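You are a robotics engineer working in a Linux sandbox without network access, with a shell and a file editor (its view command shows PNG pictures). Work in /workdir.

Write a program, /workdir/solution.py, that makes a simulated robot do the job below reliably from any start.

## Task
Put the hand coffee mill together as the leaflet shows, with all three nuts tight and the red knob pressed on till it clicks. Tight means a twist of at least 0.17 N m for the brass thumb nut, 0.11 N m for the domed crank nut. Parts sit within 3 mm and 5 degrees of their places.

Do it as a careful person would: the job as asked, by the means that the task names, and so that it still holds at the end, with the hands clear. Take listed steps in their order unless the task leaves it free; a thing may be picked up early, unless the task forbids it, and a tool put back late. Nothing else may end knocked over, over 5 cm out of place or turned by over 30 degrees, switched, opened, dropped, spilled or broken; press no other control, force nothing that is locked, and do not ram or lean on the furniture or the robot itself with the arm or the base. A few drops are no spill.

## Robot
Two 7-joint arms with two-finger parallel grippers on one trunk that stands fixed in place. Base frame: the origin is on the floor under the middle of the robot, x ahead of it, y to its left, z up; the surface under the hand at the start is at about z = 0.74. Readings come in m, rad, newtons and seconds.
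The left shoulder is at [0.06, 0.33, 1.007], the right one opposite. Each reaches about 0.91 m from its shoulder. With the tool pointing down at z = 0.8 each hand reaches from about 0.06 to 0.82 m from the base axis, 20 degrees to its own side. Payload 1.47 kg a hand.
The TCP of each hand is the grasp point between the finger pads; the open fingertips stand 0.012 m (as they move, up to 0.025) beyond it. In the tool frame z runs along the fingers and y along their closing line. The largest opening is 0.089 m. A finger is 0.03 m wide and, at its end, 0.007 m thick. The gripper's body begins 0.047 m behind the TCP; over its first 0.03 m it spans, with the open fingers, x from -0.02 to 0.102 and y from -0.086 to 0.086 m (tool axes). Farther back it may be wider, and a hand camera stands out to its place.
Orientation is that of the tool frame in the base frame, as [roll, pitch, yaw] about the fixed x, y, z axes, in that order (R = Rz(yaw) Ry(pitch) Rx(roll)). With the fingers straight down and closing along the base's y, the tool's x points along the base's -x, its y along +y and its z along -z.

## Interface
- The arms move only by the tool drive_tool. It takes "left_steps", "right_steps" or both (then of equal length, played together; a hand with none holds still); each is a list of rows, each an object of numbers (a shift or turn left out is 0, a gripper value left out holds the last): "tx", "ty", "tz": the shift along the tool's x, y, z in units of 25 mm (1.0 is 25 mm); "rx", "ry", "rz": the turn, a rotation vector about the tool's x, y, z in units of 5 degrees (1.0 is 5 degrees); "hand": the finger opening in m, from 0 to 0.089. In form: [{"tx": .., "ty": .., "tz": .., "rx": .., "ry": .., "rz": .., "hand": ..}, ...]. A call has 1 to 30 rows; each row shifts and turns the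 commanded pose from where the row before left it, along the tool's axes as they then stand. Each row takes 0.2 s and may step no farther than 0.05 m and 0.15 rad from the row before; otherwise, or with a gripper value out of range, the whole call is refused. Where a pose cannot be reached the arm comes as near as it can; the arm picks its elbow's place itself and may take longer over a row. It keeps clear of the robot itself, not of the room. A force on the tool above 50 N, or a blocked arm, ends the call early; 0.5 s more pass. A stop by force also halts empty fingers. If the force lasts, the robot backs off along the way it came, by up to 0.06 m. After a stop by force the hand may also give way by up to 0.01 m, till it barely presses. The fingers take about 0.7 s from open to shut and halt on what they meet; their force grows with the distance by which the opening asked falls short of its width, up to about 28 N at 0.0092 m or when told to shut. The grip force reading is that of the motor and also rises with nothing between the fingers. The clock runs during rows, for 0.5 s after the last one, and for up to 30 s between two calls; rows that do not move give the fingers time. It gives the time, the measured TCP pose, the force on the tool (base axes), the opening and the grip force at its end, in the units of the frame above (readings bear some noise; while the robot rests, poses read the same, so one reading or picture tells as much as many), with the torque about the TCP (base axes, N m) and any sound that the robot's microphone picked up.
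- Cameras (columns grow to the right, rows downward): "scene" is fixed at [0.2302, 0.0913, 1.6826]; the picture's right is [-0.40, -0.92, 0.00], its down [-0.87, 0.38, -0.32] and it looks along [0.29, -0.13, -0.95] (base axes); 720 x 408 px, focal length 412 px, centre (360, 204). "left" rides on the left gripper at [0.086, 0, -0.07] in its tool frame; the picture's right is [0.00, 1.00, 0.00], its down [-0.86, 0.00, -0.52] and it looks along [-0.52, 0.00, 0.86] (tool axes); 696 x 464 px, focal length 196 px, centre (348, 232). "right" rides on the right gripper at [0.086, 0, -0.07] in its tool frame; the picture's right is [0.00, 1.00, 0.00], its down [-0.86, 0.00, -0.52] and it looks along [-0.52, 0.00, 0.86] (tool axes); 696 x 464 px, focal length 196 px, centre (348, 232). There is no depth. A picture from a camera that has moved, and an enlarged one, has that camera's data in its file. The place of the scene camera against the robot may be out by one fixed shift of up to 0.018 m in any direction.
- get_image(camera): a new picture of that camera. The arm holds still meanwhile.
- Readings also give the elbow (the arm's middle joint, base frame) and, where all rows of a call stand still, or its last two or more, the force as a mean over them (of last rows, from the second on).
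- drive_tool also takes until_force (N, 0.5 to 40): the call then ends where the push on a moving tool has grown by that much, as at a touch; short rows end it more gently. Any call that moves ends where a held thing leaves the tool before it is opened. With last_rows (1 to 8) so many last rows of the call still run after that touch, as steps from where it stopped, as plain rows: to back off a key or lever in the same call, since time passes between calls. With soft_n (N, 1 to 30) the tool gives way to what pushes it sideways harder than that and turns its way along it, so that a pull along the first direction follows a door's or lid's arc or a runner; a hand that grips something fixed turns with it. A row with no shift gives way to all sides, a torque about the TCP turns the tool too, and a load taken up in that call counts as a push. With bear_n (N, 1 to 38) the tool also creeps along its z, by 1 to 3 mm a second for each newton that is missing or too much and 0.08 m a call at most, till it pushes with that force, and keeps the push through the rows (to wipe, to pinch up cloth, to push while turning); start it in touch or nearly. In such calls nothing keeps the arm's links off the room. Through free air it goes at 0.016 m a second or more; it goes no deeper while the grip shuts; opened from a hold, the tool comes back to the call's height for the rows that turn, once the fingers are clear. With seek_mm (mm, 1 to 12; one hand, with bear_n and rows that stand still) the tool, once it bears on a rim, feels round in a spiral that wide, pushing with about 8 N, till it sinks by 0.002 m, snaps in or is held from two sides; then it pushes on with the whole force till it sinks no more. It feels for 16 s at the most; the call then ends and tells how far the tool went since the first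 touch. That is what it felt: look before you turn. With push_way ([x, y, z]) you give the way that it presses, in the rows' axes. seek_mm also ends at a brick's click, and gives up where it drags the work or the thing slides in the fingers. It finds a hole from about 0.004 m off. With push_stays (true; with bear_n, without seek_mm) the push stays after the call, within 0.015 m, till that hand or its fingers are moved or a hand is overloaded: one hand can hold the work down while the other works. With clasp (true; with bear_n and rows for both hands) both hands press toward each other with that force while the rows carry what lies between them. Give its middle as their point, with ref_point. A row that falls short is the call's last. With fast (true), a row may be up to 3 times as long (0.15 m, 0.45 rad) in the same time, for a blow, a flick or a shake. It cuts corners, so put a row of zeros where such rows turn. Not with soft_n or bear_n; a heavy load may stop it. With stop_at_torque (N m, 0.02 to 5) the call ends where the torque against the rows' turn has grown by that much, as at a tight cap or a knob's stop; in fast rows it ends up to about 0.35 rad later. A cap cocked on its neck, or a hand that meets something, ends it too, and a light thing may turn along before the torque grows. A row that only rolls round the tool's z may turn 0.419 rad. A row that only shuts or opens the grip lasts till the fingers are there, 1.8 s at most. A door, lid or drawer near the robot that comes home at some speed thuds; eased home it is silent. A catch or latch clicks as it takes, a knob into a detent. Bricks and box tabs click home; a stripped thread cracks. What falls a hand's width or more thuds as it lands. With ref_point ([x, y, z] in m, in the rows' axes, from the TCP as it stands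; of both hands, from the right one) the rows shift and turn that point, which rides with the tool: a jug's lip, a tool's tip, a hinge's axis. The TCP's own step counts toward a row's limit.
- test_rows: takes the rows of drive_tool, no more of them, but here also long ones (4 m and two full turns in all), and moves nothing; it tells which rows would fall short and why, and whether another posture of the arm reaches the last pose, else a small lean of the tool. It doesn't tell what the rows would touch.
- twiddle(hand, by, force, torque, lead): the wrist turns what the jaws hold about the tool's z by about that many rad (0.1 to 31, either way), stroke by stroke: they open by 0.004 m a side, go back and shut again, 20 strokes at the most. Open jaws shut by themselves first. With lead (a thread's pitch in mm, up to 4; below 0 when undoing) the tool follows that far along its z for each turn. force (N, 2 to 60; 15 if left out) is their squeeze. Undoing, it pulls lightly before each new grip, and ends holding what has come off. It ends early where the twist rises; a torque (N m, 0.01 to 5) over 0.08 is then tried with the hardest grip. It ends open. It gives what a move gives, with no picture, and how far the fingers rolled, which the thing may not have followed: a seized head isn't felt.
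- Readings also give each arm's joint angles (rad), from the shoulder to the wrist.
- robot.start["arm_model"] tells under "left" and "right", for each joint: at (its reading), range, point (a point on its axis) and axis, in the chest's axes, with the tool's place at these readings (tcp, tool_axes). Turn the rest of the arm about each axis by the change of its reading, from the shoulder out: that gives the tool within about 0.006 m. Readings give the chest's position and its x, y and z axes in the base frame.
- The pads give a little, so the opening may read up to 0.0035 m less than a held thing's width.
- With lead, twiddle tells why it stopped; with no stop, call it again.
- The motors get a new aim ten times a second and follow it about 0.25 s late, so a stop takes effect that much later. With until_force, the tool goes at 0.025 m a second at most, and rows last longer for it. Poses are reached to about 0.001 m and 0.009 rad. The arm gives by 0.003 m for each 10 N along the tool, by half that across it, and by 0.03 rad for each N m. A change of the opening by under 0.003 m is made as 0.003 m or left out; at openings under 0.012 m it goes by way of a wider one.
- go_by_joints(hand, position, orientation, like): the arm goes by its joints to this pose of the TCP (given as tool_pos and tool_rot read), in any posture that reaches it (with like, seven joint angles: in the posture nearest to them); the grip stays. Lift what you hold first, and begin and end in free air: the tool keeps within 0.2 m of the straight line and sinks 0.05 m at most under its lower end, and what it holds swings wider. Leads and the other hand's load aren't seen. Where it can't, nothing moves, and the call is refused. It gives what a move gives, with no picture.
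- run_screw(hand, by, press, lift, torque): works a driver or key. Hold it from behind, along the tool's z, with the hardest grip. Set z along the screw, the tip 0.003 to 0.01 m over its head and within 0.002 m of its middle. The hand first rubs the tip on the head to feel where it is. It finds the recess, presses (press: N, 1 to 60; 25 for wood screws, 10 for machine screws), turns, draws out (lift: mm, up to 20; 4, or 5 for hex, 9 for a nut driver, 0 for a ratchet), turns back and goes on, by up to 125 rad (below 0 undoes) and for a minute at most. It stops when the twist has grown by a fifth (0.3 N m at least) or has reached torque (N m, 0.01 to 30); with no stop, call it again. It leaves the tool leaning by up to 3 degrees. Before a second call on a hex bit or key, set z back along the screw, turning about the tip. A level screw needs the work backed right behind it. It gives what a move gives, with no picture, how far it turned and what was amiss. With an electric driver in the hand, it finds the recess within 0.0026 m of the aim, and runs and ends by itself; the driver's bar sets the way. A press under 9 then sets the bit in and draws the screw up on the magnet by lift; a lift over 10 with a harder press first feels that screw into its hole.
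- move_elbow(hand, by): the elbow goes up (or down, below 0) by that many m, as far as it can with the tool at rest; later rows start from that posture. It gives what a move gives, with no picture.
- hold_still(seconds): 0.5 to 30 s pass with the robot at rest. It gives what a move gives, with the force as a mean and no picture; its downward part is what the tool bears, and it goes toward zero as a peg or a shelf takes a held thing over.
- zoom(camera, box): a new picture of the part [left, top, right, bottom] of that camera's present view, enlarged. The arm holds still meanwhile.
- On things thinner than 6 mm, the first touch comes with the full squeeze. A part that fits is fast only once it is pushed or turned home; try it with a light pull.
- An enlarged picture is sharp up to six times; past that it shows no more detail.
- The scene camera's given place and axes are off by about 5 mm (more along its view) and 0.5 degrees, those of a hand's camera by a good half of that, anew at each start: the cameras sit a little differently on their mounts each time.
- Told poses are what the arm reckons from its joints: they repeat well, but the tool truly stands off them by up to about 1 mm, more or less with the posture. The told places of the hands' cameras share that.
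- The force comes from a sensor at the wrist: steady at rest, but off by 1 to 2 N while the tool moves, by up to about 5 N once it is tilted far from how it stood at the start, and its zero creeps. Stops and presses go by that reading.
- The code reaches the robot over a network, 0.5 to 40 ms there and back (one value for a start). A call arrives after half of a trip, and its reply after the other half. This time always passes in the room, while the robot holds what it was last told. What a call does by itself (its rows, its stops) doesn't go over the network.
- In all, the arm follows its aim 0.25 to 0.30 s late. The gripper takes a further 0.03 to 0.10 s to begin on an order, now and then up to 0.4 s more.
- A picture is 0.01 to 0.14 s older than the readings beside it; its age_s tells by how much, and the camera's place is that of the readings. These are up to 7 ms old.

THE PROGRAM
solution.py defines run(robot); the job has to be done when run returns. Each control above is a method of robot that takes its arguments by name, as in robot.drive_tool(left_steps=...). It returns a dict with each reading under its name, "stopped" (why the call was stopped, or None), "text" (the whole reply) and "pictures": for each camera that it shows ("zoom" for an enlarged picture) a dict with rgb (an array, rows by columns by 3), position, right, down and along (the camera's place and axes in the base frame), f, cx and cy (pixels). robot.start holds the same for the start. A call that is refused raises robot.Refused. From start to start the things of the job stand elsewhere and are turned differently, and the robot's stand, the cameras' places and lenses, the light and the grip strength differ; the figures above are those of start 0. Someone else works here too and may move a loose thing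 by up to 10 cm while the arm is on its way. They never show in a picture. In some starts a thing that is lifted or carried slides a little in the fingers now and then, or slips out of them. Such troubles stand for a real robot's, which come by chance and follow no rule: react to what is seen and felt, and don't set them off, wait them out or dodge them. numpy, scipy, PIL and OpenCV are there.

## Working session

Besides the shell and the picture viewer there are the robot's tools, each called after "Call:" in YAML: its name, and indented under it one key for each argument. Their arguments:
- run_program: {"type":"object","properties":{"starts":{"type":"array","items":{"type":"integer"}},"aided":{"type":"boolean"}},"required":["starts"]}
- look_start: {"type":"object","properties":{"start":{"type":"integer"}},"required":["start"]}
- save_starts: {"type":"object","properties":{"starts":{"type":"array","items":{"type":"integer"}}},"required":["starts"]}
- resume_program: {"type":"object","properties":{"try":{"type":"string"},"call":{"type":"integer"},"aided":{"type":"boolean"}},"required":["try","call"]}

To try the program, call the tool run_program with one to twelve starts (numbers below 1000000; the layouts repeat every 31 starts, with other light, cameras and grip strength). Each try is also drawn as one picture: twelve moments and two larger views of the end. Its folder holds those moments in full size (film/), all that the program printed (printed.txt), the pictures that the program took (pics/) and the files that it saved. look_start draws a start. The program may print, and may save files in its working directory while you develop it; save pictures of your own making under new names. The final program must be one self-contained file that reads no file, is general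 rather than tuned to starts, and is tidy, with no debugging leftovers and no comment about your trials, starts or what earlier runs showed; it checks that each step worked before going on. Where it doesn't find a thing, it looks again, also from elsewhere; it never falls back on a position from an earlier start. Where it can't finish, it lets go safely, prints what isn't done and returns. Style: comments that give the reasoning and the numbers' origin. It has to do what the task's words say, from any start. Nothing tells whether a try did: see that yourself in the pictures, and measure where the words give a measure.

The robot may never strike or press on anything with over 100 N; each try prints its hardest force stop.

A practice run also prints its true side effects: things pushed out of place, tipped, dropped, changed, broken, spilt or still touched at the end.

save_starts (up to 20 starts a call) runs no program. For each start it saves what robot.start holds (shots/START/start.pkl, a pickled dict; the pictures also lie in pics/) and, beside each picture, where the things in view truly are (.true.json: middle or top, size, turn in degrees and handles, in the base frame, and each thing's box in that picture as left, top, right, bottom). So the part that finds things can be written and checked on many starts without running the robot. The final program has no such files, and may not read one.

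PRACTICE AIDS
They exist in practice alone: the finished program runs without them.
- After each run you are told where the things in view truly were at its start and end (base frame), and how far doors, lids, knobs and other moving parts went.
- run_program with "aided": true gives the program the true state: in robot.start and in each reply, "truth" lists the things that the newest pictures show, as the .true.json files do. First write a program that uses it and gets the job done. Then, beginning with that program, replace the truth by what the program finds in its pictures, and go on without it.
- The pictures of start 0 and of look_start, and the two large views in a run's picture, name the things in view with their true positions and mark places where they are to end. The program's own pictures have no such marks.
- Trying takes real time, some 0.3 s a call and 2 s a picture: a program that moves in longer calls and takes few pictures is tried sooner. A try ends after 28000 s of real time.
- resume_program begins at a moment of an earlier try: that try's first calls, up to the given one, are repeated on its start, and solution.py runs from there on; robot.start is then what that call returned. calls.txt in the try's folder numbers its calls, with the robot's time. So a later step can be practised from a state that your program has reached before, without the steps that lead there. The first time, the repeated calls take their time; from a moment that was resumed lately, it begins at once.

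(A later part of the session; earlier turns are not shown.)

```bash
cd /workdir/dev; cat p7_bench.py
```

```text
# ---------------------------------------------------------------- keeping track of the bench

SMALL_PARTS = [drawer, ring, hopper, thumb_nut, thumb_nut, bush, cover, collar, crank, domed_nut, knob]
WIDE = [174, 40, 522, 302]         # the part of a hand's picture that looks down and is not hidden by the hand
ALL_ROUND = deg(np.arange(0, 360, 45))
DRAWER_WAY = Solid((-195, -58, 10), (-HALF_BOX, 58, 60))      # room for drawer and fingers before the slot


class Bench(Hands):
    """Finds the mill and the parts, and fetches parts from among the others."""

    def vantage(self, eye, arm=None, facing=0):
        """Brings a camera to `eye`, looking straight down, with the hand on the side away from `facing`.

        Gives its arm, or None if none gets there.
        """
        bearings = deg([0, -15, 15, -30, 30, -50, 50])
        poses = [Pose(eye - R @ CAMERA.p, R) for R in (attitude(facing + b, deg(30)) for b in bearings)]
        try:
            arm, pose, q = self.best(poses, WIDE_OPEN, 0 * UP, arms=arm and [arm], extra=np.abs(bearings))
        except Trouble:
            return None
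        self.travel(arm, pose, q)
        return arm

    def calibrate(self, arm):
        """Finds how the arm's camera sits, first by its own fingers and then by parallax on the mill."""
        best = 0
        for x, y in ((430, 60), (400, -20), (460, 140)):      # other places give other backgrounds
            self.travel(arm, Pose([x, y * arm.sign, 1000], attitude(0, deg(35))))
            views = []
            for width in (16, WIDE_OPEN):
                arm.grip(width)
                views.append(arm.picture([203, 230, 493, 423]))
            camera, support = camera_from_fingers(views)
            log("camera", arm.side, camera.p, spin_of(CAMERA.R.T @ camera.R) * 1000, "sup %.2f" % support)  # DEV
            if support > best:
                arm.camera, best = camera, support
            if best > 0.55:
                break
        if self.mill is None:
            self.find_mill(arm)
        lid = np.mgrid[-55:56:6, -55:56:6, LID:LID + 1].reshape(3, -1).T
        tools, sights, tints = [], [], []
        for x, y, z in ((-90, -70, 300), (-50, 40, 165), (0, -40, 165), (0, 70, 300)):
            if self.vantage(self.mill.outward([x, y * arm.sign, LID + z]), arm):
                view = arm.look(self.mill.outward(LID * UP), 70)
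                pose, support = fit([view], BOX, self.mill, [5, 5, 5, 0, 0, 0.03], search=9, pivot=LID * UP, first=2.5)
                log("parallax", pose.p, "sup %.2f" % support); show("par", view, (BOX, pose))  # DEV
                if support > SURE:
                    tools.append(view.tool)
                    sights.append(view.eye.inward(pose.outward(LID * UP)))
                    tints.append(view.tint(pose.outward(lid[np.hypot(lid[:, 0], lid[:, 1]) > 28])))
        if len(sights) < 3:
            self.mill = None
            raise Trouble("the mill was not seen well enough")
        arm.camera, error = camera_from_parallax(arm.camera, tools, sights)
        arm.wood = tints[0]
        log("camera", arm.camera.p, spin_of(CAMERA.R.T @ arm.camera.R) * 1000, "error %.2f" % error)  # DEV
        place = np.mean([(tool @ arm.camera).outward(sight) for tool, sight in zip(tools, sights)], 0)
        self.mill = Pose([*place[:2], BENCH], self.mill.R)

    def stack(self):
        """The shape of the mill as far as it is put together, without what is hidden or free to turn."""
        fitted = [part for part in self.parts if part.seat]
        left_out = (ring, crank, knob) if any(part.kind is hopper for part in fitted) else ()
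        return BOX + [Moved(piece, part.seat) for part in fitted if part.kind not in left_out for piece in part.kind.shape]

    def move_mill(self, pose):
        self.mill = pose
        for part in self.parts:
            if part.seat:
                part.pose = pose @ part.seat

    def settle(self, part, seat):
        """Notes that the part is fitted."""
        part.seat, part.pose, part.lost = seat, self.mill @ seat, False

    def fit_mill(self, view, pose):
        """The mill's pose near this one, and its support. Its round parts tell the place, but not the yaw."""
        shape = self.stack()
        slid = slide_search(view, shape, [pose], np.eye(3)[:2], 7)[0][1]
        return max((fit([view], shape, start, [3, 3, 0, 0, 0, 0.02], search=2)
                    for start in (slid, turn_search(view, shape, slid, deg(8)))), key=lambda result: result[1])

    def find_mill(self, arm):
        """Looks for the mill from high above, across the bench."""
        kind = Kind("mill", self.stack(), WOOD, MILL_HULL, tilts=(0,))
        for x, y in ((560, -35), (560, -200), (560, 130), (400, -35), (680, -35)):
            if self.vantage([x, y, BENCH + 410], arm):
                view = arm.picture(WIDE)
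                show("wide", view)  # DEV
                # The drawer's slot faces the robot, and the box looks alike from all four sides.
                for _, (match, pose) in zip(range(3), Chart(view).matches(kind, kind.stances[0], deg(35))):
                    close = arm.look(pose.outward(LID * UP), 80)
                    pose, support = self.fit_mill(close, pose)
                    log("mill?", pose.p, round(np.degrees(pose.yaw), 1), "match %.2f sup %.2f" % (match, support)); show("mill", close, (kind.shape, pose))  # DEV
                    if support > SURE + 0.05:
                        self.room = self.room or pose
                        return self.move_mill(pose)
        raise Trouble("the mill is not to be seen")

    def locate(self, view):
        """Measures the mill anew, as it slides a little whenever it is worked on."""
        pose, support = self.fit_mill(view, self.mill)
        log("mill", pose.p, pose.p - self.mill.p, round(np.degrees(pose.yaw), 1), "sup %.2f" % support); show("mill", view, (self.stack(), pose))  # DEV
        if support < SURE:
            raise Trouble("the mill is not where it was")
        self.move_mill(pose)

    def vacancy(self, *but):
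        """A test of whether a point is within this job's part of the bench, and not inside a known thing."""
        solids = self.things(*but)

        def vacant(point):
            x, y, _ = self.room.inward(point)
            return -480 < x < 260 and abs(y) < 440 and min(solid.distance(point) for solid in solids) > 5
        return vacant

    def survey(self):
        """Calibrates each arm and lets it look over its side of the bench."""
        self.busy, self.parts, sightings = self.busy or self.arms[0], [], []
        kinds = SMALL_PARTS + [rest]
        for arm in self.arms[::-1]:
            self.calibrate(arm)
            for x, y in ((-30, 220), (-290, 130)):
                if self.vantage(self.mill.outward([x, y * arm.sign, 340]), arm):
                    chart = Chart(arm.picture(WIDE))
                    show("survey", chart.view)  # DEV
                    vacant = self.vacancy()
                    for kind in dict.fromkeys(kinds):
                        sightings += chart.sightings(kind, kind.stances[0], lambda p: vacant(np.r_[p[:2], BENCH + 5]))
        self.parts = [Part(kind, pose or self.mill, lost=not pose) for kind, pose in zip(kinds, assign(sightings, kinds))]
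        # The spindle shows little from above; it stands in its rest, whose base is 12 mm thick.
        stand = self.parts[-1]
        self.parts.append(Part(spindle, stand.pose + 12 * UP, stand.lost))
        self.search_all()

    def inspect(self, part, point):
        """Looks from two sides at what lies round `point`, and takes it for the part if that fits in some stance."""
        kind, views, fits = part.kind, [], []
        sides = sorted((150 * heading(deg(a)) for a in (180, 125, 235, 90, 270)), key=lambda side: side @ (self.mill.p - point))
        for side in [0] + sides:
            arm = self.vantage(point + side + 240 * UP) or self.vantage(point + side + 320 * UP)
            if arm:
                views.append(arm.look(point, kind.radius + 30))
            if len(views) == 2:
                break
        else:
            return False
        sight = unit(views[0].eye.p - point)
        depth = np.array([sight, unit(np.cross(sight, views[1].eye.p - point))])
        for stance in kind.stances:
            level = abs(stance.R[2, 2]) > 0.99
            yaws = [0] if level and kind.folds > 2 else np.arange(0, 2 * np.pi, 3 / kind.radius)
            poses = [Pose(point, yawed(yaw) @ stance.R) @ Pose(-kind.middle) for yaw in yaws]
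            ranked = [pose for _, pose in slide_search(views[0], kind.shape, poses, np.eye(3)[:2], 12)]
            # One picture often swaps a part's ends, so the best pose that faces the other way is tried too.
            for pose in ranked[:1] + [pose for pose in ranked if np.trace(pose.R @ ranked[0].R.T) < 0][:1]:
                pose = slide_search(views[1], kind.shape, [pose], depth, 20)[0][1]
                cocked = 0.05 * (stance.tilt < 0.1)                # an upright part may rest on a rim
                widths = [3, 3, 3, cocked, cocked if level else 0.15, 0.1 * (len(yaws) > 1)]
                frame = np.eye(3) if level else level_frame(np.cross(UP, pose.R[:, 2]))
                fits.append(fit(views, kind.shape, pose, widths, frame=frame, pivot=kind.middle, first=2))
        pose, support = max(fits, key=lambda result: result[1])
        colour = max(likeness(view, kind, pose) for view in views)
        log("inspect", kind.name, pose.outward(kind.middle), "tilt %.0f sup %.2f colour %.2f" % (np.degrees(pose.tilt), support, colour), *["%.0f:%.2f" % (np.degrees(p.tilt), s) for p, s in fits]); [show("insp", view, (kind.shape, pose)) for view in views]  # DEV
        middle = pose.outward(kind.middle)
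        taken = any(np.linalg.norm(other.middle - middle) < 8 for other in self.parts if other.kind.tint == kind.tint and not other.lost)
        if support > SURE + 0.1 and colour > 0.3 and not taken:
            part.pose, part.lost = pose, False
        return not part.lost

    def search(self, part):
        """Looks for a lost part, first round where it was last and then all over the bench and the mill."""
        kind, tried = part.kind, []
        stand = next(other for other in self.parts if other.kind is rest)
        vacant = self.vacancy(*[stand] * (kind is spindle))
        on_mill = lambda p: np.abs(self.mill.inward(p)[:2]).max() < HALF_BOX and vacant(p + 8 * UP)
        places = [self.room.outward([x, y, 0]) for x in (-300, -130, 40) for y in (-230, 0, 230)]
        places.sort(key=lambda place: np.linalg.norm(place - part.middle))
        for k, place in enumerate([part.middle] + places):
            eye = np.array([min(place[0], self.room.p[0] + 40), place[1], BENCH + 330])
            arm = self.vantage(eye) or self.vantage(eye + [-40, 0, 70])
            if arm is None:
                continue
            arm.grip(WIDE_OPEN)
            view, sightings = arm.picture(WIDE), []
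            show("search", view)  # DEV
            bench, mill = Chart(view), Chart(view, self.mill.p)
            for stance in kind.stances:
                if not 0.2 < abs(stance.R[2, 2]) < 0.95:           # stances in between look enough like these
                    sightings += bench.sightings(kind, stance, lambda p: vacant(p + 8 * UP))
                    for height in (LID, 140, 170) if np.linalg.norm((eye - self.mill.p)[:2]) < 200 else ():
                        sightings += mill.sightings(kind, stance + height * UP, on_mill)
            if kind is spindle:
                sightings += [(score, kind, pose + 12 * UP) for score, _, pose in bench.sightings(rest, rest.stances[0], vacant)]
            sightings.sort(key=lambda sighting: -sighting[0])
            log("search", kind.name, *["%.2f %s" % (s, p.outward(kind.middle).round()) for s, _, p in sightings[:4]])  # DEV
            points = [pose.outward(kind.middle) for score, _, pose in sightings[:6] if score > 0.3]
            for point in points + [part.middle] * (k == 0):
                if all(np.linalg.norm(point - other) > 12 for other in tried):
                    tried.append(point)
                    if self.inspect(part, point):
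                        if kind is spindle and abs(part.pose.p[2] - BENCH - 12) < 6 and not part.lying:
                            stand.pose, stand.lost = part.pose - 12 * UP, False
                        return
        raise Trouble(f"the {kind.name} is not to be seen")

    def search_all(self):
        for part in self.parts:
            if part.lost and part.kind is not rest:
                self.search(part)

    def spots(self, part, yaws=ALL_ROUND, tilt=None):
        """Poses on clear places of the bench, with the part at one of these yaws and as it lies now, or at `tilt`."""
        kind, R = part.kind, yawed(-part.pose.yaw) @ part.pose.R
        if tilt is not None:
            R = spin(unit(np.cross(UP, R[:, 2])) * (tilt - part.pose.tilt)) @ R
        stance = kind.resting(R)
        grid = self.room.outward(np.mgrid[-380:-119:15, -240:241:15, 12:13].reshape(3, -1).T)
        room = np.min([solid.distance(grid) for solid in self.things(part) + [DRAWER_WAY.at(self.mill)]], 0)
        room -= np.linalg.norm(stance.outward(kind.skin)[:, :2], axis=1).max()
        worth, poses = np.minimum(room, 55) - 0.03 * np.linalg.norm(grid - [450, 0, BENCH], axis=1), []
        for _ in range(3):
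            k = worth.argmax()
            if room[k] > 12:
                poses += [Pose([*grid[k, :2], 0], yawed(yaw)) @ stance for yaw in yaws]
            worth[np.linalg.norm(grid - grid[k], axis=1) < 80] = -np.inf
        return poses

    def set_down(self, arm, goals):
        goal, q = self.choose(arm, goals, HOVER * UP)
        tool = goal @ arm.held.inverse()
        self.travel(arm, tool + HOVER * UP, q)
        arm.move(tool + 10 * UP, step=5, until_force=5)
        if not arm.stopped:
            arm.move(tool - 15 * UP, step=2, until_force=3)
        part = arm.load
        self.release(arm, HOVER * UP)
        part.pose = goal
        part.lost = goal.tilt > 0.1        # it may tip or roll

    def set_aside(self, part, yaws=ALL_ROUND):
        """Moves the part to a clear place, if the fingers can get at it."""
        goals = self.spots(part, yaws)
        plan = goals and self.plan(part, goals, HOVER * UP)
        if plan:
            self.set_down(self.pick(part, *plan), goals)
        return bool(plan)

    def stand_up(self, part):
        """Tips a fallen part toward upright, as far as the hand can lean over the bench: by about 90 degrees.

        Let go at a small tilt, it drops onto its base; from upside down it first goes onto its side.
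        """
        for tilt in deg([0, 15, 30, 90, 105]):
            if not 0.5 < part.pose.tilt - tilt < 1.7:
                continue
            # On its side it may drop the last bit, so that the fingers need no room under it.
            goals = [goal + 10 * (tilt > 1) * UP for goal in self.spots(part, tilt=tilt)]
            plan = goals and self.plan(part, goals, HOVER * UP)
            if plan:
                self.set_down(self.pick(part, *plan), goals)
                part.lost = True
                return True
        return False

    def loose(self):
        return [part for part in self.parts if part.kind is not rest and not part.seat and not part.lost]

    def fetch(self, part, goals, way):
        """Picks the part up so that it can go to one of the goals, and gives the arm that has it.

        If no hold serves, the part is first stood up, or moved and turned; if it is hemmed in,
        a neighbour is moved. Only the knob's seat leaves room for a level hand.
        """
        for _ in range(8):
            self.search_all()
            plan = (part.kind is knob or not part.lying) and self.plan(part, goals, way)
            if plan:
                return self.pick(part, *plan)
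            if part.lying and part.pose.tilt > 2 * (part.kind is knob) and self.stand_up(part):
                continue
            if self.set_aside(part, ALL_ROUND if part.kind.folds > 2 or part.lying else goals[0].yaw + deg([0, -45, 45])):
                continue
            near = sorted((other for other in self.loose() if other is not part),
                          key=lambda other: np.linalg.norm(other.middle - part.middle))
            if not any(map(self.set_aside, near[:3])):
                break
        raise Trouble(f"the fingers cannot get at the {part.kind.name}")
```

```bash
cd /workdir/dev; cat p8_job.py
```

```text
# ---------------------------------------------------------------- the job

CRANK_YAW = deg(-90)               # the leaflet shows the crank toward the right
PIN = np.array([CRANK_LENGTH, 0, 10])      # where the knob sits on the crank


class Job(Bench):
    """The steps of the leaflet. Each may be called again after a trouble, and then goes on where it was."""

    def part(self, kind, number=0):
        return [part for part in self.parts if part.kind is kind][number]

    def enter_drawer(self):
        """Leads the drawer into its slot by its front."""
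        part, out = self.part(drawer), -self.mill.R[:, 0]
        x, y, z = self.mill.inward(part.pose.outward([TRAY, 0, 0]))
        if x > -HALF_BOX and abs(y) < 6 and abs(z - PLATE) < 6 and not part.lying:      # it was let go in the slot
            return
        for other in self.loose():
            if other is not part and DRAWER_WAY.at(self.mill).distance(other.pose.outward(other.kind.skin)).min() < 0:
                self.set_aside(other)
        # The fingers stay 24 mm clear of the box; 74 mm further out the tray's end is clear of it too.
        # The slot leaves 1.5 mm in height, and the touch on the plate tips the tray's end up a little.
        seat = Pose([-HALF_BOX - 24, 0, PLATE + 1.5], spin([0, 0.012, 0]))
        arm = self.fetch(part, [self.mill @ seat], 74 * out + 5 * UP)
        self.travel(arm, self.mill @ seat @ arm.held.inverse() + 74 * out + 90 * UP)
        self.gauge(arm)
        self.locate(arm.look(self.mill.outward([-60, 0, 90]), 95))
        before = self.mill @ seat @ arm.held.inverse() + 74 * out
        arm.move(before + 70 * UP)
        arm.move(before + 8 * UP, step=5, until_force=4)
        arm.move(before - 12 * UP, step=1.2, until_force=2)       # the plate tells the height
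        rise = arm.tool.p[2] - before.p[2] + 0.5
        log("plate", rise, arm.force - arm.idle_force)  # DEV
        if not arm.stopped or abs(rise) > 8:
            raise Trouble("the drawer did not come down on the plate")
        arm.drive([before + rise * UP, before + rise * UP - 3 * out])
        self.insert(arm, self.mill @ seat + rise * UP, 74 * out, slack=32)
        arm.move(arm.aim - 4 * UP, step=1, until_force=2)
        self.release(arm, 45 * out)

    def push_drawer(self):
        """Pushes the drawer's front, 8 mm thick, against the box, with the fingers astride its knob."""
        part, out, R = self.part(drawer), -self.mill.R[:, 0], attitude(self.mill.yaw, deg(30))
        corner = R @ [15.5, 0, tip_reach(34) + 1]                 # the fingers' foremost edge
        home = Pose(self.mill.outward([-HALF_BOX - 8, 0, PLATE + 22]) - corner, R)
        gap = -HALF_BOX - self.mill.inward(part.pose.p)[0]
        arm, start, q = self.best([home + (gap + 32) * out], 34, HOVER * UP, part)
        if np.linalg.norm(arm.aim.p - start.p) > 50 or np.abs(arm.aim.R - R).max() > 0.5:
            self.travel(arm, start + HOVER * UP, q)
        arm.grip(34)
        arm.move(start, step=5, until_force=4)
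        for force in (2.5, 4.5):
            arm.move(home - 6 * out, step=2, until_force=force)
            front = arm.tool.p + corner
            if (arm.tool.p - home.p) @ out < 1:
                break
        arm.move(arm.aim + 20 * out)
        arm.move(arm.aim + 90 * UP)
        self.locate(arm.look(self.mill.outward([-20, 0, 70]), 85))
        gap = -HALF_BOX - 8 - self.mill.inward(front)[0]
        log("drawer", self.mill.inward(front))  # DEV
        if gap > 1.5:
            part.pose = self.mill @ Pose([-HALF_BOX - gap, 0, PLATE])
            raise Trouble("the drawer is not home")
        self.settle(part, Pose([-HALF_BOX, 0, PLATE]))

    def sits(self, part, seat):
        """Whether the part is known to be on this seat; one that slips may drop right onto it."""
        gap, folds = (self.mill @ seat).inverse() @ part.pose, part.kind.folds
        if not part.lost and np.linalg.norm(gap.p) < 2.8 and gap.tilt < deg(5) and abs(wrap(gap.yaw, 2 * np.pi / folds)) < deg(8):
            self.settle(part, self.mill.inverse() @ part.pose if folds == 1 else seat)
        return bool(part.seat)

    def put(self, part, seat, depth):
        """Lowers a part onto its seat (in the mill's frame); it meets the mill `depth` above that."""
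        if part.seat or self.sits(part, seat):
            return
        kind, rise = part.kind, depth + 9
        arm = self.fetch(part, kind.alike(self.mill @ seat), rise * UP)
        goal, q = self.choose(arm, kind.alike(self.mill @ seat), rise * UP)
        seat, tool = self.mill.inverse() @ goal, goal @ arm.held.inverse()
        # From a little way back, the camera sees both part and seat, so its errors cancel.
        back = level_frame(tool.R[:, 1])[:, 0] * -(kind.width / 2 + 25)
        self.travel(arm, tool + (rise + 8) * UP - back, q)
        self.gauge(arm)
        view = arm.look((arm.tool @ arm.held).p + back / 2, 55)
        view.screens = [solid.at(arm.tool @ arm.held) for solid in kind.hull]
        self.locate(view)
        goal = self.mill @ seat
        arm.move(goal @ arm.held.inverse() + rise * UP)
        try:
            arm.move(goal @ arm.held.inverse() + (depth + 3) * UP, step=4, until_force=5)
            self.insert(arm, goal, rise * UP)
        finally:
            if part.lost:                  # it slipped right above its seat, so the search begins there
                part.pose = goal
        self.release(arm, (rise + 10) * UP)
        view = arm.look(goal.outward(kind.middle), kind.radius + 20)
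        # The crank may turn with the spindle, and droops on it.
        pose, support = fit([view], kind.shape, turn_search(view, kind.shape, goal, 0.3) if kind is crank else goal,
                            [2, 2, 2, 0, 0.04 * (kind is crank), 0.02], frame=goal.R)
        log("after", kind.name, pose.p - goal.p, "sup %.2f" % support); show("after", view, (kind.shape, pose))  # DEV
        if support < SURE:
            part.pose, part.lost = goal, True
            raise Trouble(f"the {kind.name} is not on its seat")
        self.settle(part, seat)

    def screw(self, part, low, torque, rub):
        """Turns a nut down until its underside is at `low` (mill's frame) and it bears the torque.

        Beside the hopper the wrist can turn only part of a circle. So between gripped strokes, which
        feel for the torque, the open fingers spin the nut: each in turn rubs along its side,
        with the hand shifted by `rub`.
        """
        kind, seat, seen = part.kind, self.mill.outward(low) + 2 * UP, [part.pose]
        arm, hold, bearings, q = self.stroke(part, seat)
        at = lambda bearing: Pose(seat, yawed(bearing)) @ hold

        def centre(search):
            """Follows the nut, as the mill creeps under the strokes."""
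            view = arm.look(seen[-1].outward(kind.middle), 25)
            pose, support = fit([view], kind.shape, seen[-1], [2, 2, 2, 0, 0, 0], search=search)
            log("nut", self.mill.inward(pose.p), "sup %.2f" % support); show("nut", view, (kind.shape, pose))  # DEV
            if support > SURE:
                seen.append(pose)
                seat[:2] = pose.p[:2]

        self.travel(arm, at(bearings[0]) + 25 * UP, q)
        arm.grip(kind.opening)
        centre(4)
        arm.move(at(bearings[0]), step=4, until_force=5)
        ahead, aside = heading(bearings[0]), heading(bearings[0] + np.pi / 2)
        cycle = [(3, 1), (-5, 1), (-13, 1), (-13, 0), (-13, -1), (-5, -1), (3, -1), (11, -1), (11, 0), (11, 1)]
        stops = 0
        for _ in range(30):
            arm.drive([at(bearing) for bearing in bearings], hand=0, stop_at_torque=torque)
            stops = stops + 1 if "torque grew" in (arm.stopped or "") else 0
            reached = np.argmin([np.linalg.norm(at(bearing).R - arm.aim.R) for bearing in bearings])
            arm.grip(30)
            arm.drive([at(bearing) for bearing in bearings[reached::-1]])
            if stops == 3:                 # the first stop may come from a knock
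                break
            centre(0)
            if not stops:
                arm.drive([at(bearings[0]) + 11 * ahead + rub * k * aside for k in (0, 1)])
                arm.drive([at(bearings[0]) + a * ahead + rub * k * aside for a, k in cycle * 3])
                arm.drive([at(bearings[0]) + a * ahead for a in (11, 0)])
        arm.grip(kind.opening)
        arm.move(arm.aim + 40 * UP, step=10)
        # A camera overhead tells a height to about 3 mm; a nut that jams at once stays 6 to 9 mm up.
        if stops < 3 or min(pose.p[2] for pose in seen) > BENCH + low[2] + 4.5:
            raise Trouble(f"the {kind.name} does not get tight")
        self.settle(part, Pose(low))
        self.move_mill(self.mill + (seat - part.pose.p) * [1, 1, 0])

    def fit_thumb_nut(self, number):
        # The nut rests on the stud's thread 6 mm above the hopper's ear.
        part, low = self.part(thumb_nut, number), STUDS[number] + (LID + EAR - 1) * UP
        self.put(part, Pose(low + 6 * UP), 7)
        self.screw(part, low, 0.24, 4.5)          # 0.17 N m and a margin for the sensor

    def overlook(self, height):
        """Brings a camera above the spindle, as little above `height` as it can."""
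        for extra in (0, 50, 100):
            arm = self.vantage(self.mill.outward((height + extra) * UP))
            if arm:
                return arm
        raise Trouble("no camera gets above the spindle")

    def hexagon_yaw(self):
        """How the spindle's hexagon is turned against the mill, as seen from straight above."""
        arm, top = self.overlook(SPINDLE_TIP + 125), self.mill.outward(HEXAGON_TOP * UP)
        view, corners = arm.look(top, 15), [6 * heading(k * np.pi / 3) for k in range(7)]
        poses = [Pose(top, yawed(yaw)) for yaw in deg(np.arange(0, 60, 3))]
        scores, poses = zip(*slide_search(view, [Lines(*zip(corners, corners[1:]))], poses, np.eye(3)[:2], 4)[:-1])
        # The match has a broad peak, so its mean is taken.
        yaw = np.angle(np.exp([6j * pose.yaw for pose in poses]) @ np.square(scores - np.min(scores))) / 6
        log("hexagon", np.degrees(yaw), poses[0].p - top, np.array(scores)[::3]); show("hex", view, ([Lines(*zip(corners, corners[1:]))], Pose(poses[0].p, yawed(yaw))))  # DEV
        return yaw - self.mill.yaw

    def fit_crank(self):
        # It goes on a little short of its place; turning the domed nut takes it on to there.
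        yaw = CRANK_YAW + deg(8) + (self.hexagon_yaw() - CRANK_YAW - deg(8)) % deg(60)
        self.put(self.part(crank), Pose([0, 0, CRANK_SEAT], yawed(yaw)), 25)

    def crank_yaw(self):
        """Measures the mill and which way its crank points."""
        arm, part = self.overlook(380), self.part(crank)
        view = arm.look(self.mill.outward(150 * UP), 105)
        self.locate(view)
        shape = CRANK_ARM
        if self.part(knob).seat:
            shape = shape + [Moved(piece, Pose(PIN)) for piece in KNOB]
        poses = [self.mill @ Pose([0, 0, CRANK_SEAT], yawed(yaw)) for yaw in deg(np.arange(0, 360, 2))]
        pose, support = fit([view], shape, slide_search(view, shape, poses, np.eye(3)[:2], 2)[0][1], [1, 1, 0, 0, 0, 0.03])
        log("crank at", np.degrees(pose.yaw - self.mill.yaw), self.mill.inward(pose.p), "sup %.2f" % support); show("crank", view, (shape, pose))  # DEV
        if support < SURE:
            raise Trouble("the crank is not to be seen")
        self.settle(part, self.mill.inverse() @ pose)
        if self.part(knob).seat:
            self.settle(self.part(knob), part.seat @ Pose(PIN))
        return part.seat.yaw

    def block_crank(self):
        """Sets the shut fingers of one hand where the crank's end is to stop, so that the spindle cannot turn."""
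        place = self.mill @ Pose([0, 0, CRANK_SEAT], yawed(CRANK_YAW))
        point, way = place.outward([CRANK_LENGTH, -9.55, 3.5]), -70 * place.R[:, 1]
        poses = [Pose(point - 26 * R[:, 2], R) for R in
                 (attitude(self.mill.yaw + deg(bearing), deg(lean)) for lean in (80, 70) for bearing in (10, 0, 20))]
        arm, pose, q = self.best(poses, 0, way, self.part(crank), arms=self.arms[1:], extra=0.5 * np.arange(6))
        self.travel(arm, pose + way, q)
        arm.grip(0)
        arm.move(pose, step=4, until_force=4)
        self.helper, self.busy = arm, None

    def free_crank(self):
        if self.busy:
            self.park(self.busy)
        arm, self.busy, self.helper = self.helper, self.helper, None
        arm.move(arm.aim - 70 * arm.aim.R[:, 2] * [1, 1, 0], step=10)

    def fit_domed_nut(self):
        part, low = self.part(domed_nut), (CRANK_SEAT + 10.5) * UP
        self.put(part, Pose(low + 9 * UP), 6)
        self.block_crank()
        self.screw(part, low, 0.18, 7)            # 0.11 N m and a margin; the spindle has play
        self.settle(self.part(crank), Pose([0, 0, CRANK_SEAT], yawed(CRANK_YAW)))
        self.free_crank()

    def place_knob(self):
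        """Sets the knob on the crank's pin, where it rests about 3 mm above its seat."""
        part, lever = self.part(knob), self.part(crank)
        self.crank_yaw()
        if not part.lost and np.linalg.norm(part.pose.p - lever.pose.outward(PIN)) < 6:      # it slipped onto the pin
            return self.settle(part, lever.seat @ Pose(PIN))
        goals = knob.alike(lever.pose @ Pose(PIN))
        arm = self.fetch(part, goals, 35 * UP)
        goal, q = self.choose(arm, goals, 35 * UP)
        self.travel(arm, goal @ arm.held.inverse() + 35 * UP, q)
        self.gauge(arm)
        view = arm.look(goal.p + 35 * UP, 45)
        view.screens = [solid.at(arm.tool @ arm.held) for solid in knob.hull]
        pose, support = fit([view], CRANK_ARM, lever.pose, [2, 2, 0, 0, 0, 0], search=3)
        log("pin", pose.p - lever.pose.p, "sup %.2f" % support); show("pin", view, (CRANK_ARM, pose))  # DEV
        if support > SURE:                 # the fingers may hide the pin; then the look from above serves
            goal = goal + (pose.p - lever.pose.p)
        arm.move(goal @ arm.held.inverse() + 30 * UP)
        try:
            arm.move(goal @ arm.held.inverse() + 20 * UP, step=4, until_force=4)
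            self.insert(arm, goal, 35 * UP, slack=5)
        finally:
            if part.lost:
                part.pose = goal
        self.release(arm, 50 * UP)
        self.settle(part, self.mill.inverse() @ goal)

    def press_knob(self):
        """The knob slides in the grip before it clicks, so the shut fingers press on its top."""
        part = self.part(knob)
        if not part.seat:
            self.place_knob()
        poses = [Pose(part.pose.p + (38 + 26) * UP, attitude(bearing, 0)) for bearing in deg(np.arange(-90, 91, 15))]
        arm, tool, q = self.best(poses, 0, 40 * UP, part)
        self.travel(arm, tool + 40 * UP, q)
        arm.grip(WIDE_OPEN)
        view = arm.look(part.middle, 30)
        pose, support = fit([view], KNOB, Pose(part.pose.p + 3 * UP), [3, 3, 1, 0.03, 0.03, 0], search=6)
        log("knob", pose.p - part.pose.p, "sup %.2f colour %.2f" % (support, likeness(view, knob, pose))); show("knob", view, (KNOB, pose))  # DEV
        if support < SURE or likeness(view, knob, pose) < 0.1:
            part.seat, part.lost = None, True
            raise Trouble("the knob is not on its pin")
        tool = tool + (pose.outward(38 * UP) - tool.p) * [1, 1, 0]
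        arm.grip(0)
        arm.move(tool + 40 * UP)
        arm.move(tool + 8 * UP, step=5, until_force=4)
        arm.move(tool - 8 * UP, step=2, until_force=3)
        for force in (8, 12, 15, 18, 21, 24, 27, 30):             # no harder than it takes, as the mill could tip
            arm.drive([arm.aim] * 8, bear_n=force)
            clicked = "heard: snap" in arm.text
            if clicked:
                break
        arm.move(arm.aim + 40 * UP, step=4)
        if not clicked:
            raise Trouble("the knob did not click")

    def set_crank(self):
        """Turns the crank by its knob to where the leaflet shows it."""
        part = self.part(knob)
        for _ in range(4):
            turn = wrap(CRANK_YAW - self.crank_yaw())
            if abs(turn) < deg(2):
                return
            holds = [pose @ knob.hold(0, deg(30)) + 10 * UP for pose in knob.alike(part.pose)]
            arm, tool, q = self.best(holds, knob.opening, 40 * UP, part)
            self.travel(arm, tool + 40 * UP, q)
            arm.grip(knob.opening)
            arm.move(tool, step=4, until_force=4)
            arm.grip(0)
            arm.move(tool.turned(np.clip(turn, -0.3, 0.3) * UP, self.mill.p), step=2, until_force=4)
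            arm.grip(knob.opening)
            arm.move(arm.aim + 40 * UP, step=10)
        raise Trouble("the crank does not stay at its place")

    def clear_hands(self):
        """Lifts the working hand off the work, takes the helping hand away and puts down what is held."""
        arm = self.busy
        if arm:
            if not arm.load and 4 < arm.width < 80:
                arm.grip(arm.width + 6)
            if arm.tool.p[2] < BENCH + 270:
                arm.move(arm.aim + HOVER * UP, step=5, until_force=10)
        if self.helper:
            self.free_crank()
        if arm and arm.load:
            self.set_down(arm, self.spots(arm.load))

    def recover(self):
        """After a trouble, finds the mill and all lost parts anew."""
        self.clear_hands()
        if self.parts:
            self.find_mill(self.busy or self.arms[1])
            self.search_all()

    def steps(self):
        put = lambda kind, z, depth, yaw=0: lambda: self.put(self.part(kind), Pose([0, 0, z], yawed(yaw)), depth)
        return [("find the mill and its parts", self.survey),
                ("lead the drawer into its slot", self.enter_drawer),
                ("push the drawer home", self.push_drawer),
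                ("put the ring burr in", put(ring, LID - POCKET_DEPTH, 13)),
                ("stand the spindle in", put(spindle, SPINDLE_FOOT, 41)),
                ("put the hopper on", put(hopper, LID, 99, deg(-45))),
                ("tighten the first thumb nut", lambda: self.fit_thumb_nut(0)),
                ("tighten the second thumb nut", lambda: self.fit_thumb_nut(1)),
                ("put the bush on", put(bush, 126, 58)),
                ("put the cover on", put(cover, 135, 49)),
                ("put the collar on", put(collar, 149, 35)),
                ("put the crank on", self.fit_crank),
                ("tighten the domed nut", self.fit_domed_nut),
                ("press the knob on", self.press_knob),
                ("turn the crank to its place", self.set_crank)]


def run(robot):
    job = Job(robot)
    job, first = begin(robot)  # DEV
    steps = job.steps()
    steps = steps[first:]  # DEV
    troubles = 0
    while steps and troubles < 7:
        name, step = steps[0]
        try:
            if troubles:
                job.recover()
            save(job, len(job.steps()) - len(steps))  # DEV
            step()
            steps, troubles = steps[1:], 0
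        except (Trouble, robot.Refused) as trouble:
            print(f"{name}: {trouble}")
            log("TROUBLE", name, trouble)  # DEV
            troubles += 1
    try:
        if steps:
            job.clear_hands()
        if job.busy:
            job.park(job.busy)
    except (Trouble, robot.Refused) as trouble:
        print(f"clearing the hands: {trouble}")
    print("not done: " + "; ".join(name for name, _ in steps) if steps else "the mill is put together")
```

```bash
cd /workdir/dev; cat dbg.py truth.py t6.py d1.py x6.py off.py lg.sh
```

```text
# ---------------------------------------------------------------- development only
import pickle, time, os
np.set_printoptions(suppress=True, precision=2, linewidth=170)
_LOG = None
_N = [0]
def log(*a):
    global _LOG
    if _LOG is None: _LOG = open('log.txt', 'w')
    print(*a, file=_LOG, flush=True)
def overlay(view, items, gain=1.4):
    im = cv2.convertScaleAbs(view.rgb[..., ::-1], alpha=gain)
    for k, (shape, pose) in enumerate(items):
        for u in view.project(edges_in(view, shape, pose)[0]):
            cv2.circle(im, (int(u[0] * 16), int(u[1] * 16)), 14, ((0, 255, 0), (255, 0, 255), (255, 255, 0))[k % 3], -1, cv2.LINE_AA, 4)
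    return im
def show(tag, view, *items):
    _N[0] += 1
    os.makedirs('ov', exist_ok=True)
    cv2.imwrite(f'ov/{_N[0]:03d}_{tag}.jpg', overlay(view, items), [1, 90])
    d = {k: v for k, v in view.__dict__.items() if k not in ('log', 'tool', 'eye', 'screens')}; d['screens_'] = [(x.half, x.pose.p, x.pose.R, x.rounded) for x in view.screens]
    pickle.dump((d, (view.tool.p, view.tool.R), (view.eye.p, view.eye.R), [(p.p, p.R) for s, p in items]), open(f'ov/{_N[0]:03d}_{tag}.pkl', 'wb'))
def load_view(f):
    d, tool, eye, poses = pickle.load(open(f, 'rb'))
    v = View.__new__(View); v.__dict__.update(d); v.tool = Pose(*tool); v.eye = Pose(*eye); v.screens = [Solid(-h, h, r, Pose(p, R)) for h, p, R, r in d.get('screens_', [])]
    v.log = cv2.GaussianBlur(np.log(v.rgb.astype(np.float32) + 12), (0, 0), 0.9)
    return v, [Pose(*p) for p in poses]
class Spy:
    """counts calls and logs the replies"""
    def __init__(s, robot, n=0): s.r = robot; s.start = s.start0 = robot.start; s.Refused = robot.Refused; s.n = n; s.t0 = time.time(); s.clock = 0; s.seen = []
    def __getattr__(s, name):
        f = getattr(s.r, name)
        def call(**kw):
            r = f(**kw); s.n += 1; s.last = r
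            side = kw.get('hand') or ('left' if 'left_steps' in kw else 'right')
            if 'clock' in r and name not in ('zoom', 'get_image', 'test_rows'):
                s.clock = r['clock']
                extra = [l for l in r['text'].split('\n') if not l.startswith(('left_', 'right_', 'clock', 'chest', 'left joints', 'right joints'))]
                opts = {k: (v if isinstance(v, bool) else np.round(v, 2).tolist()) for k, v in kw.items() if not k.endswith('steps') and k not in ('position', 'orientation', 'like', 'hand')}
                rows = kw.get(side + '_steps', [])
                log(f"   #{s.n} t{r['clock']} {side[0]} {name[:5]} {len(rows)} {opts or ''} p{np.array(r[side + '_tool_pos']) * 1000} F{r[side + '_contact_force']} M{r[side + '_moment']} w{r[side + '_width'] * 1000:.1f}", *[e[:int(os.environ.get('W', 400))].replace('the force on the tool changed by as much as was asked; the commanded pose now lies on the row\'s line, as far along as the tool got', 'TOUCH') for e in extra])
            for t in r.get('truth') or []:
                if t['name'] in NAMES or t['name'] == 'coffee mill box':
                    c = np.array(t['centre']) * 1000; old = [o for o in s.seen if o[0] == t['name']]
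                    o = min(old, key=lambda o: np.linalg.norm(o[1] - c), default=None)
                    if o is None or np.linalg.norm(o[1] - c) > 1.8 or (t['name'] in ('crank arm', 'coffee mill box') and abs(o[2] - t['yaw']) > 1.5):
                        if o is not None and (np.linalg.norm(o[1] - c) < 20 or t['name'] != 'brass thumb nut'): s.seen = [x for x in s.seen if x is not o]
                        s.seen.append((t['name'], c, t['yaw'])); log('   T', t['name'], c, t['yaw'], np.array(t.get('size', [0])) * 1000)
            return r
        return call


NAMES = {'grounds drawer': drawer, 'ring burr': ring, 'burr spindle': spindle, 'bean hopper': hopper, 'white bearing bush': bush, 'wooden hopper cover': cover,
         'brass spacer collar': collar, 'crank arm': crank, 'brass thumb nut': thumb_nut, 'domed crank nut': domed_nut, 'red crank knob': knob}
KINDS = {k.name: k for k in NAMES.values()}
def true_part(t):
    k = NAMES[t['name']]; c = np.array(t['centre']) * 1000; yaw = deg(t['yaw'])
    if k is drawer: yaw += np.pi / 2; return Part(k, Pose([*(c - 32.5 * heading(yaw))[:2], BENCH], yawed(yaw)))
    if k is crank: return Part(k, Pose([*(c - 38.55 * heading(yaw))[:2], BENCH], yawed(yaw)))
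    if k is hopper: yaw += np.pi / 4
    if k is knob: return Part(k, Pose(c + 19 * heading(yaw), yawed(yaw) @ spin([0, -np.pi / 2, 0])))
    return Part(k, Pose([c[0], c[1], BENCH + 12 * (k is spindle)], yawed(yaw)))
def from_truth(job, things):
    job.parts = [true_part(t) for t in things if t['name'] in NAMES]
    b = [t for t in things if t['name'] == 'coffee mill box'][0]
    job.mill = Pose([b['centre'][0] * 1000 + 10, b['centre'][1] * 1000, BENCH])
KINDS[rest.name] = rest
def save(job, step):
    P = lambda p: p and (p.p, p.R)
    ix = lambda a: a and job.arms.index(a)
    d = dict(n=job.robot.n, step=step, start={k: v for k, v in job.robot.start0.items() if k != 'pictures'}, mill=P(job.mill), room=P(job.room),
             parts=[(p.kind.name, P(p.pose), P(p.seat), p.lost) for p in job.parts], busy=ix(job.busy), helper=ix(job.helper),
             arms=[(P(a.camera), a.load and job.parts.index(a.load), P(a.held), P(a.aim), a.wood) for a in job.arms])
    pickle.dump(d, open(f'state_{job.robot.n}.pkl', 'wb')); log('==', job.steps()[step][0], 'call', job.robot.n, 'clock', job.robot.clock, 'real %.0f cpu %.0f' % (time.time() - job.robot.t0, time.process_time()))
    if LAST is not None and step > LAST: raise SystemExit
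def restore(cls, robot, f, now=None):
    d = pickle.load(open(f, 'rb')); P = lambda p: p and Pose(*p)
    spy = Spy(robot, d['n']); now = robot.start; spy.start = spy.start0 = d['start']
    job = cls(spy); job.mill = P(d['mill']); job.room = P(d['room'])
    for name, pose, fitted, lost in d['parts']:
        job.parts.append(Part(KINDS[name], P(pose), lost)); job.parts[-1].seat = P(fitted)
    job.helper = None if d.get('helper') is None else job.arms[d['helper']]
    job.busy = None if d['busy'] is None else job.arms[d['busy']]
    for a, (cam, load, held, aim, wood) in zip(job.arms, d['arms']):
        a.camera = P(cam); a.load = None if load is None else job.parts[load]; a.held = P(held); a.read(now); a.aim = P(aim); a.wood = wood
    return job, d['step']
RESUME = LAST = None
def begin(robot):
    if RESUME:
        import glob
        # several states may be given: the one whose arms stand as the robot's do is taken
        here = np.r_[robot.start['left_tool_pos'], robot.start['right_tool_pos']] * 1000
        fs = [f for r in RESUME.split() for f in glob.glob('/workdir/runs/' + r)]
        f = min(fs, key=lambda f: np.abs(np.concatenate([a[3][0] for a in pickle.load(open(f, 'rb'))['arms']]) - here).sum())
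        return restore(Job, robot, f)
    return Job(Spy(robot)), 0
# offline: planning for whole layouts
from off import *
import lay
import off; off.log=lambda *a:None
for s in map(int,sys.argv[1:]):
    T=lay.things(s); b=lay.boxpos(T)
    if s in (5,9,10): b={5:(670,-35),9:(670,-35),10:(720,15)}[s]
    job=Job(Fake(s)); job.mill=job.room=Pose([*b,BENCH]); job.parts=[true_part(t) for t in T if t['name'] in NAMES]
    job.parts.append(Part(rest,job.part(spindle).pose-12*UP)); out=[]; t0=time.time()
    back=np.array([-1.,0,0])
    S=[(drawer,0,Pose([-87,0,13]),72*back+5*UP,Pose([-63,0,11.5]))]+[(k,n,Pose([x,y,z],yawed(deg(w))),(d+9)*UP,None) for k,n,x,y,z,w,d in
       [(ring,0,0,0,73,0,13),(spindle,0,0,0,56,0,41),(hopper,0,0,0,85,-45,99),(thumb_nut,0,-49.4,49.4,96.5,0,7),(thumb_nut,1,49.4,-49.4,96.5,0,7),(bush,0,0,0,126,0,58),(cover,0,0,0,135,0,49),(collar,0,0,0,149,0,35),(crank,0,0,0,159.5,-50,25),(domed_nut,0,0,0,179,0,6),(knob,0,0,-80,169.5,0,26)]]
    cor=[p.kind.name[:5] for p in job.loose() if p.kind is not drawer and DRAWER_WAY.at(job.mill).distance(p.pose.outward(p.kind.skin)).min()<0]
    for p in job.loose():
        if p.kind is not drawer and DRAWER_WAY.at(job.mill).distance(p.pose.outward(p.kind.skin)).min()<0:
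            g=job.spots(p,ALL_ROUND); pl=g and job.plan(p,g,HOVER*UP); out.append(f'aside {p.kind.name[:5]} {bool(pl)}'); p.pose=g[0]
    for k,n,seat,way,end in S:
        try: p=job.part(k,n)
        except IndexError: out.append(k.name+' unseen'); continue
        costs=[]; off.log=lambda *a:costs.append(a)
        pl=job.plan(p,k.alike(job.mill@seat),way); c=costs[-1]
        if c[2]>9 or k is knob: out.append(f'{k.name[:5]} {c[2]} {c[3]}')
        if not pl:
            g=job.spots(p,ALL_ROUND); out.append(f'(aside {g and job.plan(p,g,HOVER*UP) and costs[-1][2:]})')
            if k is ring: job.part(spindle).lost=True; job.plan(p,k.alike(job.mill@seat),way); out.append(str(costs[-1])); job.part(spindle).lost=False
        p.pose=job.mill@(end or seat); p.fitted=True
        if k is thumb_nut:
            job.stroke(p,p.pose.p-4*UP); out.append('st '+' '.join(map(str,costs[-1][1:])))
        if k is domed_nut:
            place = job.mill @ Pose([0, 0, CRANK_SEAT], yawed(CRANK_YAW)); point, way = place.outward([CRANK_LENGTH, -9.55, 3.5]), -70 * place.R[:, 1]
            poses = [Pose(point - 26 * R[:, 2], R) for R in (attitude(deg(bearing), deg(lean)) for lean in (80, 70) for bearing in (10, 0, 20))]
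            arm,pose,q=job.best(poses,0,way,job.part(crank),arms=job.arms[1:],extra=.5*np.arange(6)); arm.tool,arm.width=pose,0; arm.q=arm.solve([pose],[q])[0][0]; job.helper=arm
            job.stroke(p,p.pose.p-7*UP); out.append(f'blk {poses.index(pose)} st '+' '.join(map(str,costs[-1][1:]))); job.helper=None; job.part(crank).pose=place
    print(s,b,f'{time.time()-t0:.0f}s',' | '.join(out),flush=True)
exec(open('/workdir/dev/off.py').read())
import re
def nums(s): return np.array([float(x) for x in s.split()])
def drops(run='043'):
    out=[]
    for d in sorted(glob.glob(f'/workdir/runs/{run}_start*')):
        for l in open(d+'/log.txt'):
            m=re.match(r'DROP (.*?) from \[(.*?)\] to \[(.*?)\] (\S+) \[(.*?)\] pic (\d+)',l)
            if m:
                n=int(m[6]); fs=[]
                for k in (1,2,3):
                    f=glob.glob(f'{d}/ov/{n+k:03d}_drop.pkl')
                    if not f: break
                    fs+=f
                if len(fs)>=2 and nums(m[3])[2]>700: out.append(dict(kind=KINDS[m[1]],c=nums(m[3]),frm=nums(m[2]),yaw=float(m[4]),wide=glob.glob(f'{d}/ov/{n:03d}_*.pkl')[0],fs=fs,start=d[-2:]))
    return sorted(out,key=lambda g:list(NAMES.values()).index(g['kind']))
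if __name__=='__main__':
    D=drops(); ims=[]
    for i,g in enumerate(D):
        v,_=load_view(g['fs'][1]); im=crop(v,g['c'],g['kind'].radius+6,170); cv2.putText(im,f"{i}",(3,15),0,0.5,(0,255,255),2); ims.append(im)
    sheet(ims,11); print(len(D))
def run(robot):
    """drop experiment: every part is let go on its way, and pictured where it lands"""
    spy = Spy(robot); job = Job(spy); job.survey(); save(job, 1)
    rng = np.random.default_rng(int(abs(robot.start['left_tool_pos'][0]) * 1e6 + abs(job.mill.p[0]) * 100) % 100000)
    seats = {drawer: Pose([-161, 0, 60]), ring: Pose([0, 0, 73]), spindle: Pose([0, 0, 56]), hopper: Pose([0, 0, 85], yawed(deg(-45))),
             thumb_nut: Pose([-49, 49, 96]), bush: Pose([0, 0, 126]), cover: Pose([0, 0, 135]), collar: Pose([0, 0, 149]),
             crank: Pose([0, 0, 160], yawed(deg(-70))), domed_nut: Pose([0, 0, 179]), knob: Pose([0, -80, 170])}
    names = {v: k for k, v in NAMES.items()}
    for kind, seat in seats.items():
        part = job.part(kind)
        try:
            goals = kind.alike(job.mill @ seat)
            plan = job.plan(part, goals, 50 * UP)
            if not plan: continue
            arm = job.pick(part, *plan)
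            if rng.random() < 0.25:
                arm.load = None; arm.drive([arm.aim + 10 * UP], hand=kind.opening + 6)
            else:
                goal, q = job.choose(arm, goals, 50 * UP)
                end = goal @ arm.held.inverse() + 60 * UP
                high = arm.aim + max(0, min(end.p[2] - arm.aim.p[2], rng.uniform(60, 160))) * UP
                arm.move(high)
                p, R, _, _ = arm.forward(np.linspace(arm.q, q[0] if np.ndim(q) > 1 else q, 60))
                room = clearance(arm, np.linspace(arm.q, q, 60), arm.width, job.solids(arm, part), arm.held.outward(kind.skin))
                n = int(rng.uniform(8, 50)); n = min([n] + [i - 5 for i in np.flatnonzero(room < 15) if i > 6])
                path = list(map(Pose, p[1:n + 4], R[1:n + 4]))
                arm.follow(path[:-4])
                arm.load = None
                arm.drive(path[-4:], hand=kind.opening + 8)
            at = (arm.tool @ arm.held).outward(kind.middle); part.lost = True
            arm.read(spy.hold_still(seconds=3))
            eye = np.array([min(at[0], job.room.p[0] + 40), at[1], BENCH + 330])
            arm = job.vantage(eye) or job.vantage(eye + [-40, 0, 70]); arm.grip(WIDE_OPEN)
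            ts = [t for t in spy.last.get('truth') or [] if t['name'] == names[kind]]
            others = [o.middle for o in job.parts if o is not part and o.kind is kind]
            ts = [t for t in ts if all(np.linalg.norm(np.array(t['centre'][:2]) * 1000 - o[:2]) > 8 for o in others)]
            if not ts: log('DROP', kind.name, 'from', at, 'unseen'); continue
            t = ts[0]; c = np.array(t['centre']) * 1000
            log('DROP', kind.name, 'from', at, 'to', c, t['yaw'], np.array(t['size']) * 1000, 'pic', _N[0] + 1)
            show('wide', arm.picture(WIDE))
            r = np.linalg.norm(t['size'][:2]) * 500
            job.parts.append(Part(Kind('rest', REST, WOOD, [post(r, t['size'][2] * 1000)]), Pose(c - t['size'][2] * 500 * UP)))
            point = c + rng.normal(0, 3, 3); n = 0
            sides = sorted((150 * heading(deg(a)) for a in (180, 125, 235, 90, 270)), key=lambda side: side @ (job.mill.p - point))
            for side in [0] + sides:
                arm = job.vantage(point + side + 240 * UP) or job.vantage(point + side + 320 * UP)
                if arm: show('drop', arm.look(point, kind.radius + 30), (kind.shape, Pose(point))); n += 1
                if n == 3: break
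        except (Trouble, robot.Refused) as e:
            log('TROUBLE', kind.name, e)
            try: job.clear_hands()
            except (Trouble, robot.Refused) as e: log('TROUBLE', e); break
import sys,glob,json
sys.path.insert(0,'/workdir/dev')
exec(''.join(open(f).read() for f in sorted(glob.glob('/workdir/dev/p[1-9]_*.py'))+['/workdir/dev/dbg.py','/workdir/dev/truth.py']))
import lay
log=print
class Fake:
    def __init__(s,n): s.start=pickle.load(open(f'/workdir/shots/{n}/start.pkl','rb'))
def rim(view, pose, r, z, at=(0,0), reach=1.2, quiet=False, arc=None):
    """circle fit in the plane z of the part frame"""
    c=np.array([at[0],at[1],z],float); a=np.linspace(0,2*np.pi,120,endpoint=False)
    for rc in np.geomspace(reach,0.25,8):
        d=np.c_[np.cos(a),np.sin(a),0*a]; P=pose.outward(c+r*d); T=np.c_[-np.sin(a),np.cos(a),0*a]@pose.R.T
        ok=view.shows(P); sc=view.f/view.eye.inward(P)[:,2].mean()
        uv,n=view.normals(P,T); off,st=view.nearest_edges(uv,n,max(rc*sc,1.5))
        J=np.array([((view.project(P+1e-3*m)-uv)*n).sum(1)*1e3/sc for m in (pose.R[:,0],pose.R[:,1],d@pose.R.T)]).T
        x=robust_step(J,off/sc,ok*(st>0.015)*1.0,rc/2.5,np.zeros(3),[5,5,5]); c[:2]+=x[:2]; r+=x[2]
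    e=pose.inward(view.eye.p)-c
    if not quiet: print(f'  z{z} r {r:.2f} centre {c[:2]} eye {e} inl {np.mean(ok*(st>0.015)*(abs(off/sc)<.12)):.2f}')
    return c,r,e
def V(run,n): return load_view(glob.glob(f'/workdir/runs/{run}_*/ov/{n:03d}_*.pkl')[0] if isinstance(run,str) else glob.glob(f'/workdir/runs/{run:03d}_*/ov/{n:03d}_*.pkl')[0])
def crop(view,c,half,size=400,items=(),gain=1.4):
    u=view.project(np.array(c,float)); sc=view.f/view.eye.inward(np.array(c,float))[2]; k=size/(2*half*sc)
    M=np.array([[k,0,size/2-k*u[0]],[0,k,size/2-k*u[1]]]); im=cv2.warpAffine(cv2.convertScaleAbs(view.rgb[...,::-1],alpha=gain),M,(size,size),flags=cv2.INTER_CUBIC)
    for j,(sh,p) in enumerate(items):
        for w in view.project(edges_in(view,sh,p)[0]):
            w=M@[*w,1]; cv2.circle(im,(int(w[0]*16),int(w[1]*16)),16,((0,255,0),(255,0,255))[j%2],-1,cv2.LINE_AA,4)
    return im
def sheet(ims,cols,f='/tmp/m1.png'):
    ims=ims+[ims[0]*0]*(-len(ims)%cols); cv2.imwrite(f,np.vstack([np.hstack(ims[i:i+cols]) for i in range(0,len(ims),cols)]))
def tri(views, pose, r, z, at=(0,0), reach=1.0):
    A=[];b=[];R=[]
    for v in views:
        c,rr,e=rim(v,pose,r,z,at,reach,True); d=unit(e); M=np.eye(3)-np.outer(d,d); A.append(M); b.append(M@c); R.append((rr,e[2]))
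    x=np.linalg.lstsq(np.vstack(A),np.concatenate(b),rcond=None)[0]
    print('  tri',x,'r',np.array([rr*(1-(x[2]-z)/h) for rr,h in R]),'res',np.array([np.linalg.norm(M@x-y) for M,y in zip(A,b)])); return x
def V2(run,n):
    """start-0 view of the old runs with the parallax-corrected camera"""
    v,P=V(run,n); T=pickle.load(open('/workdir/dev/camtruth.pkl','rb'))
    side='left' if v.tool.inward(v.eye.p)[0]<85 else 'right'
    old=v.eye; v.eye=v.tool@Pose(*T[0,side])
    return v,[Pose(p.p+(lambda q:(lambda d:v.eye.p+d*(q[2]-v.eye.p[2])/d[2]-q)(v.eye.R@old.inward(q)))(p.p+20*UP),p.R) for p in P]
#!/bin/bash
# lg.sh run_start 'from-regex' lines [v] : log excerpt; v keeps the calls
f=/workdir/runs/$1/log.txt
awk -v p="$2" '$0 ~ p {f=1} f' $f | if [ -z "$4" ]; then grep -v "^   #"; else cat; fi | head -n $3 | sed -E 's/ +/ /g; s/\[ /[/g; s/ \]/]/g; s/np.float64//g' | cut -c1-${W:-150}
```

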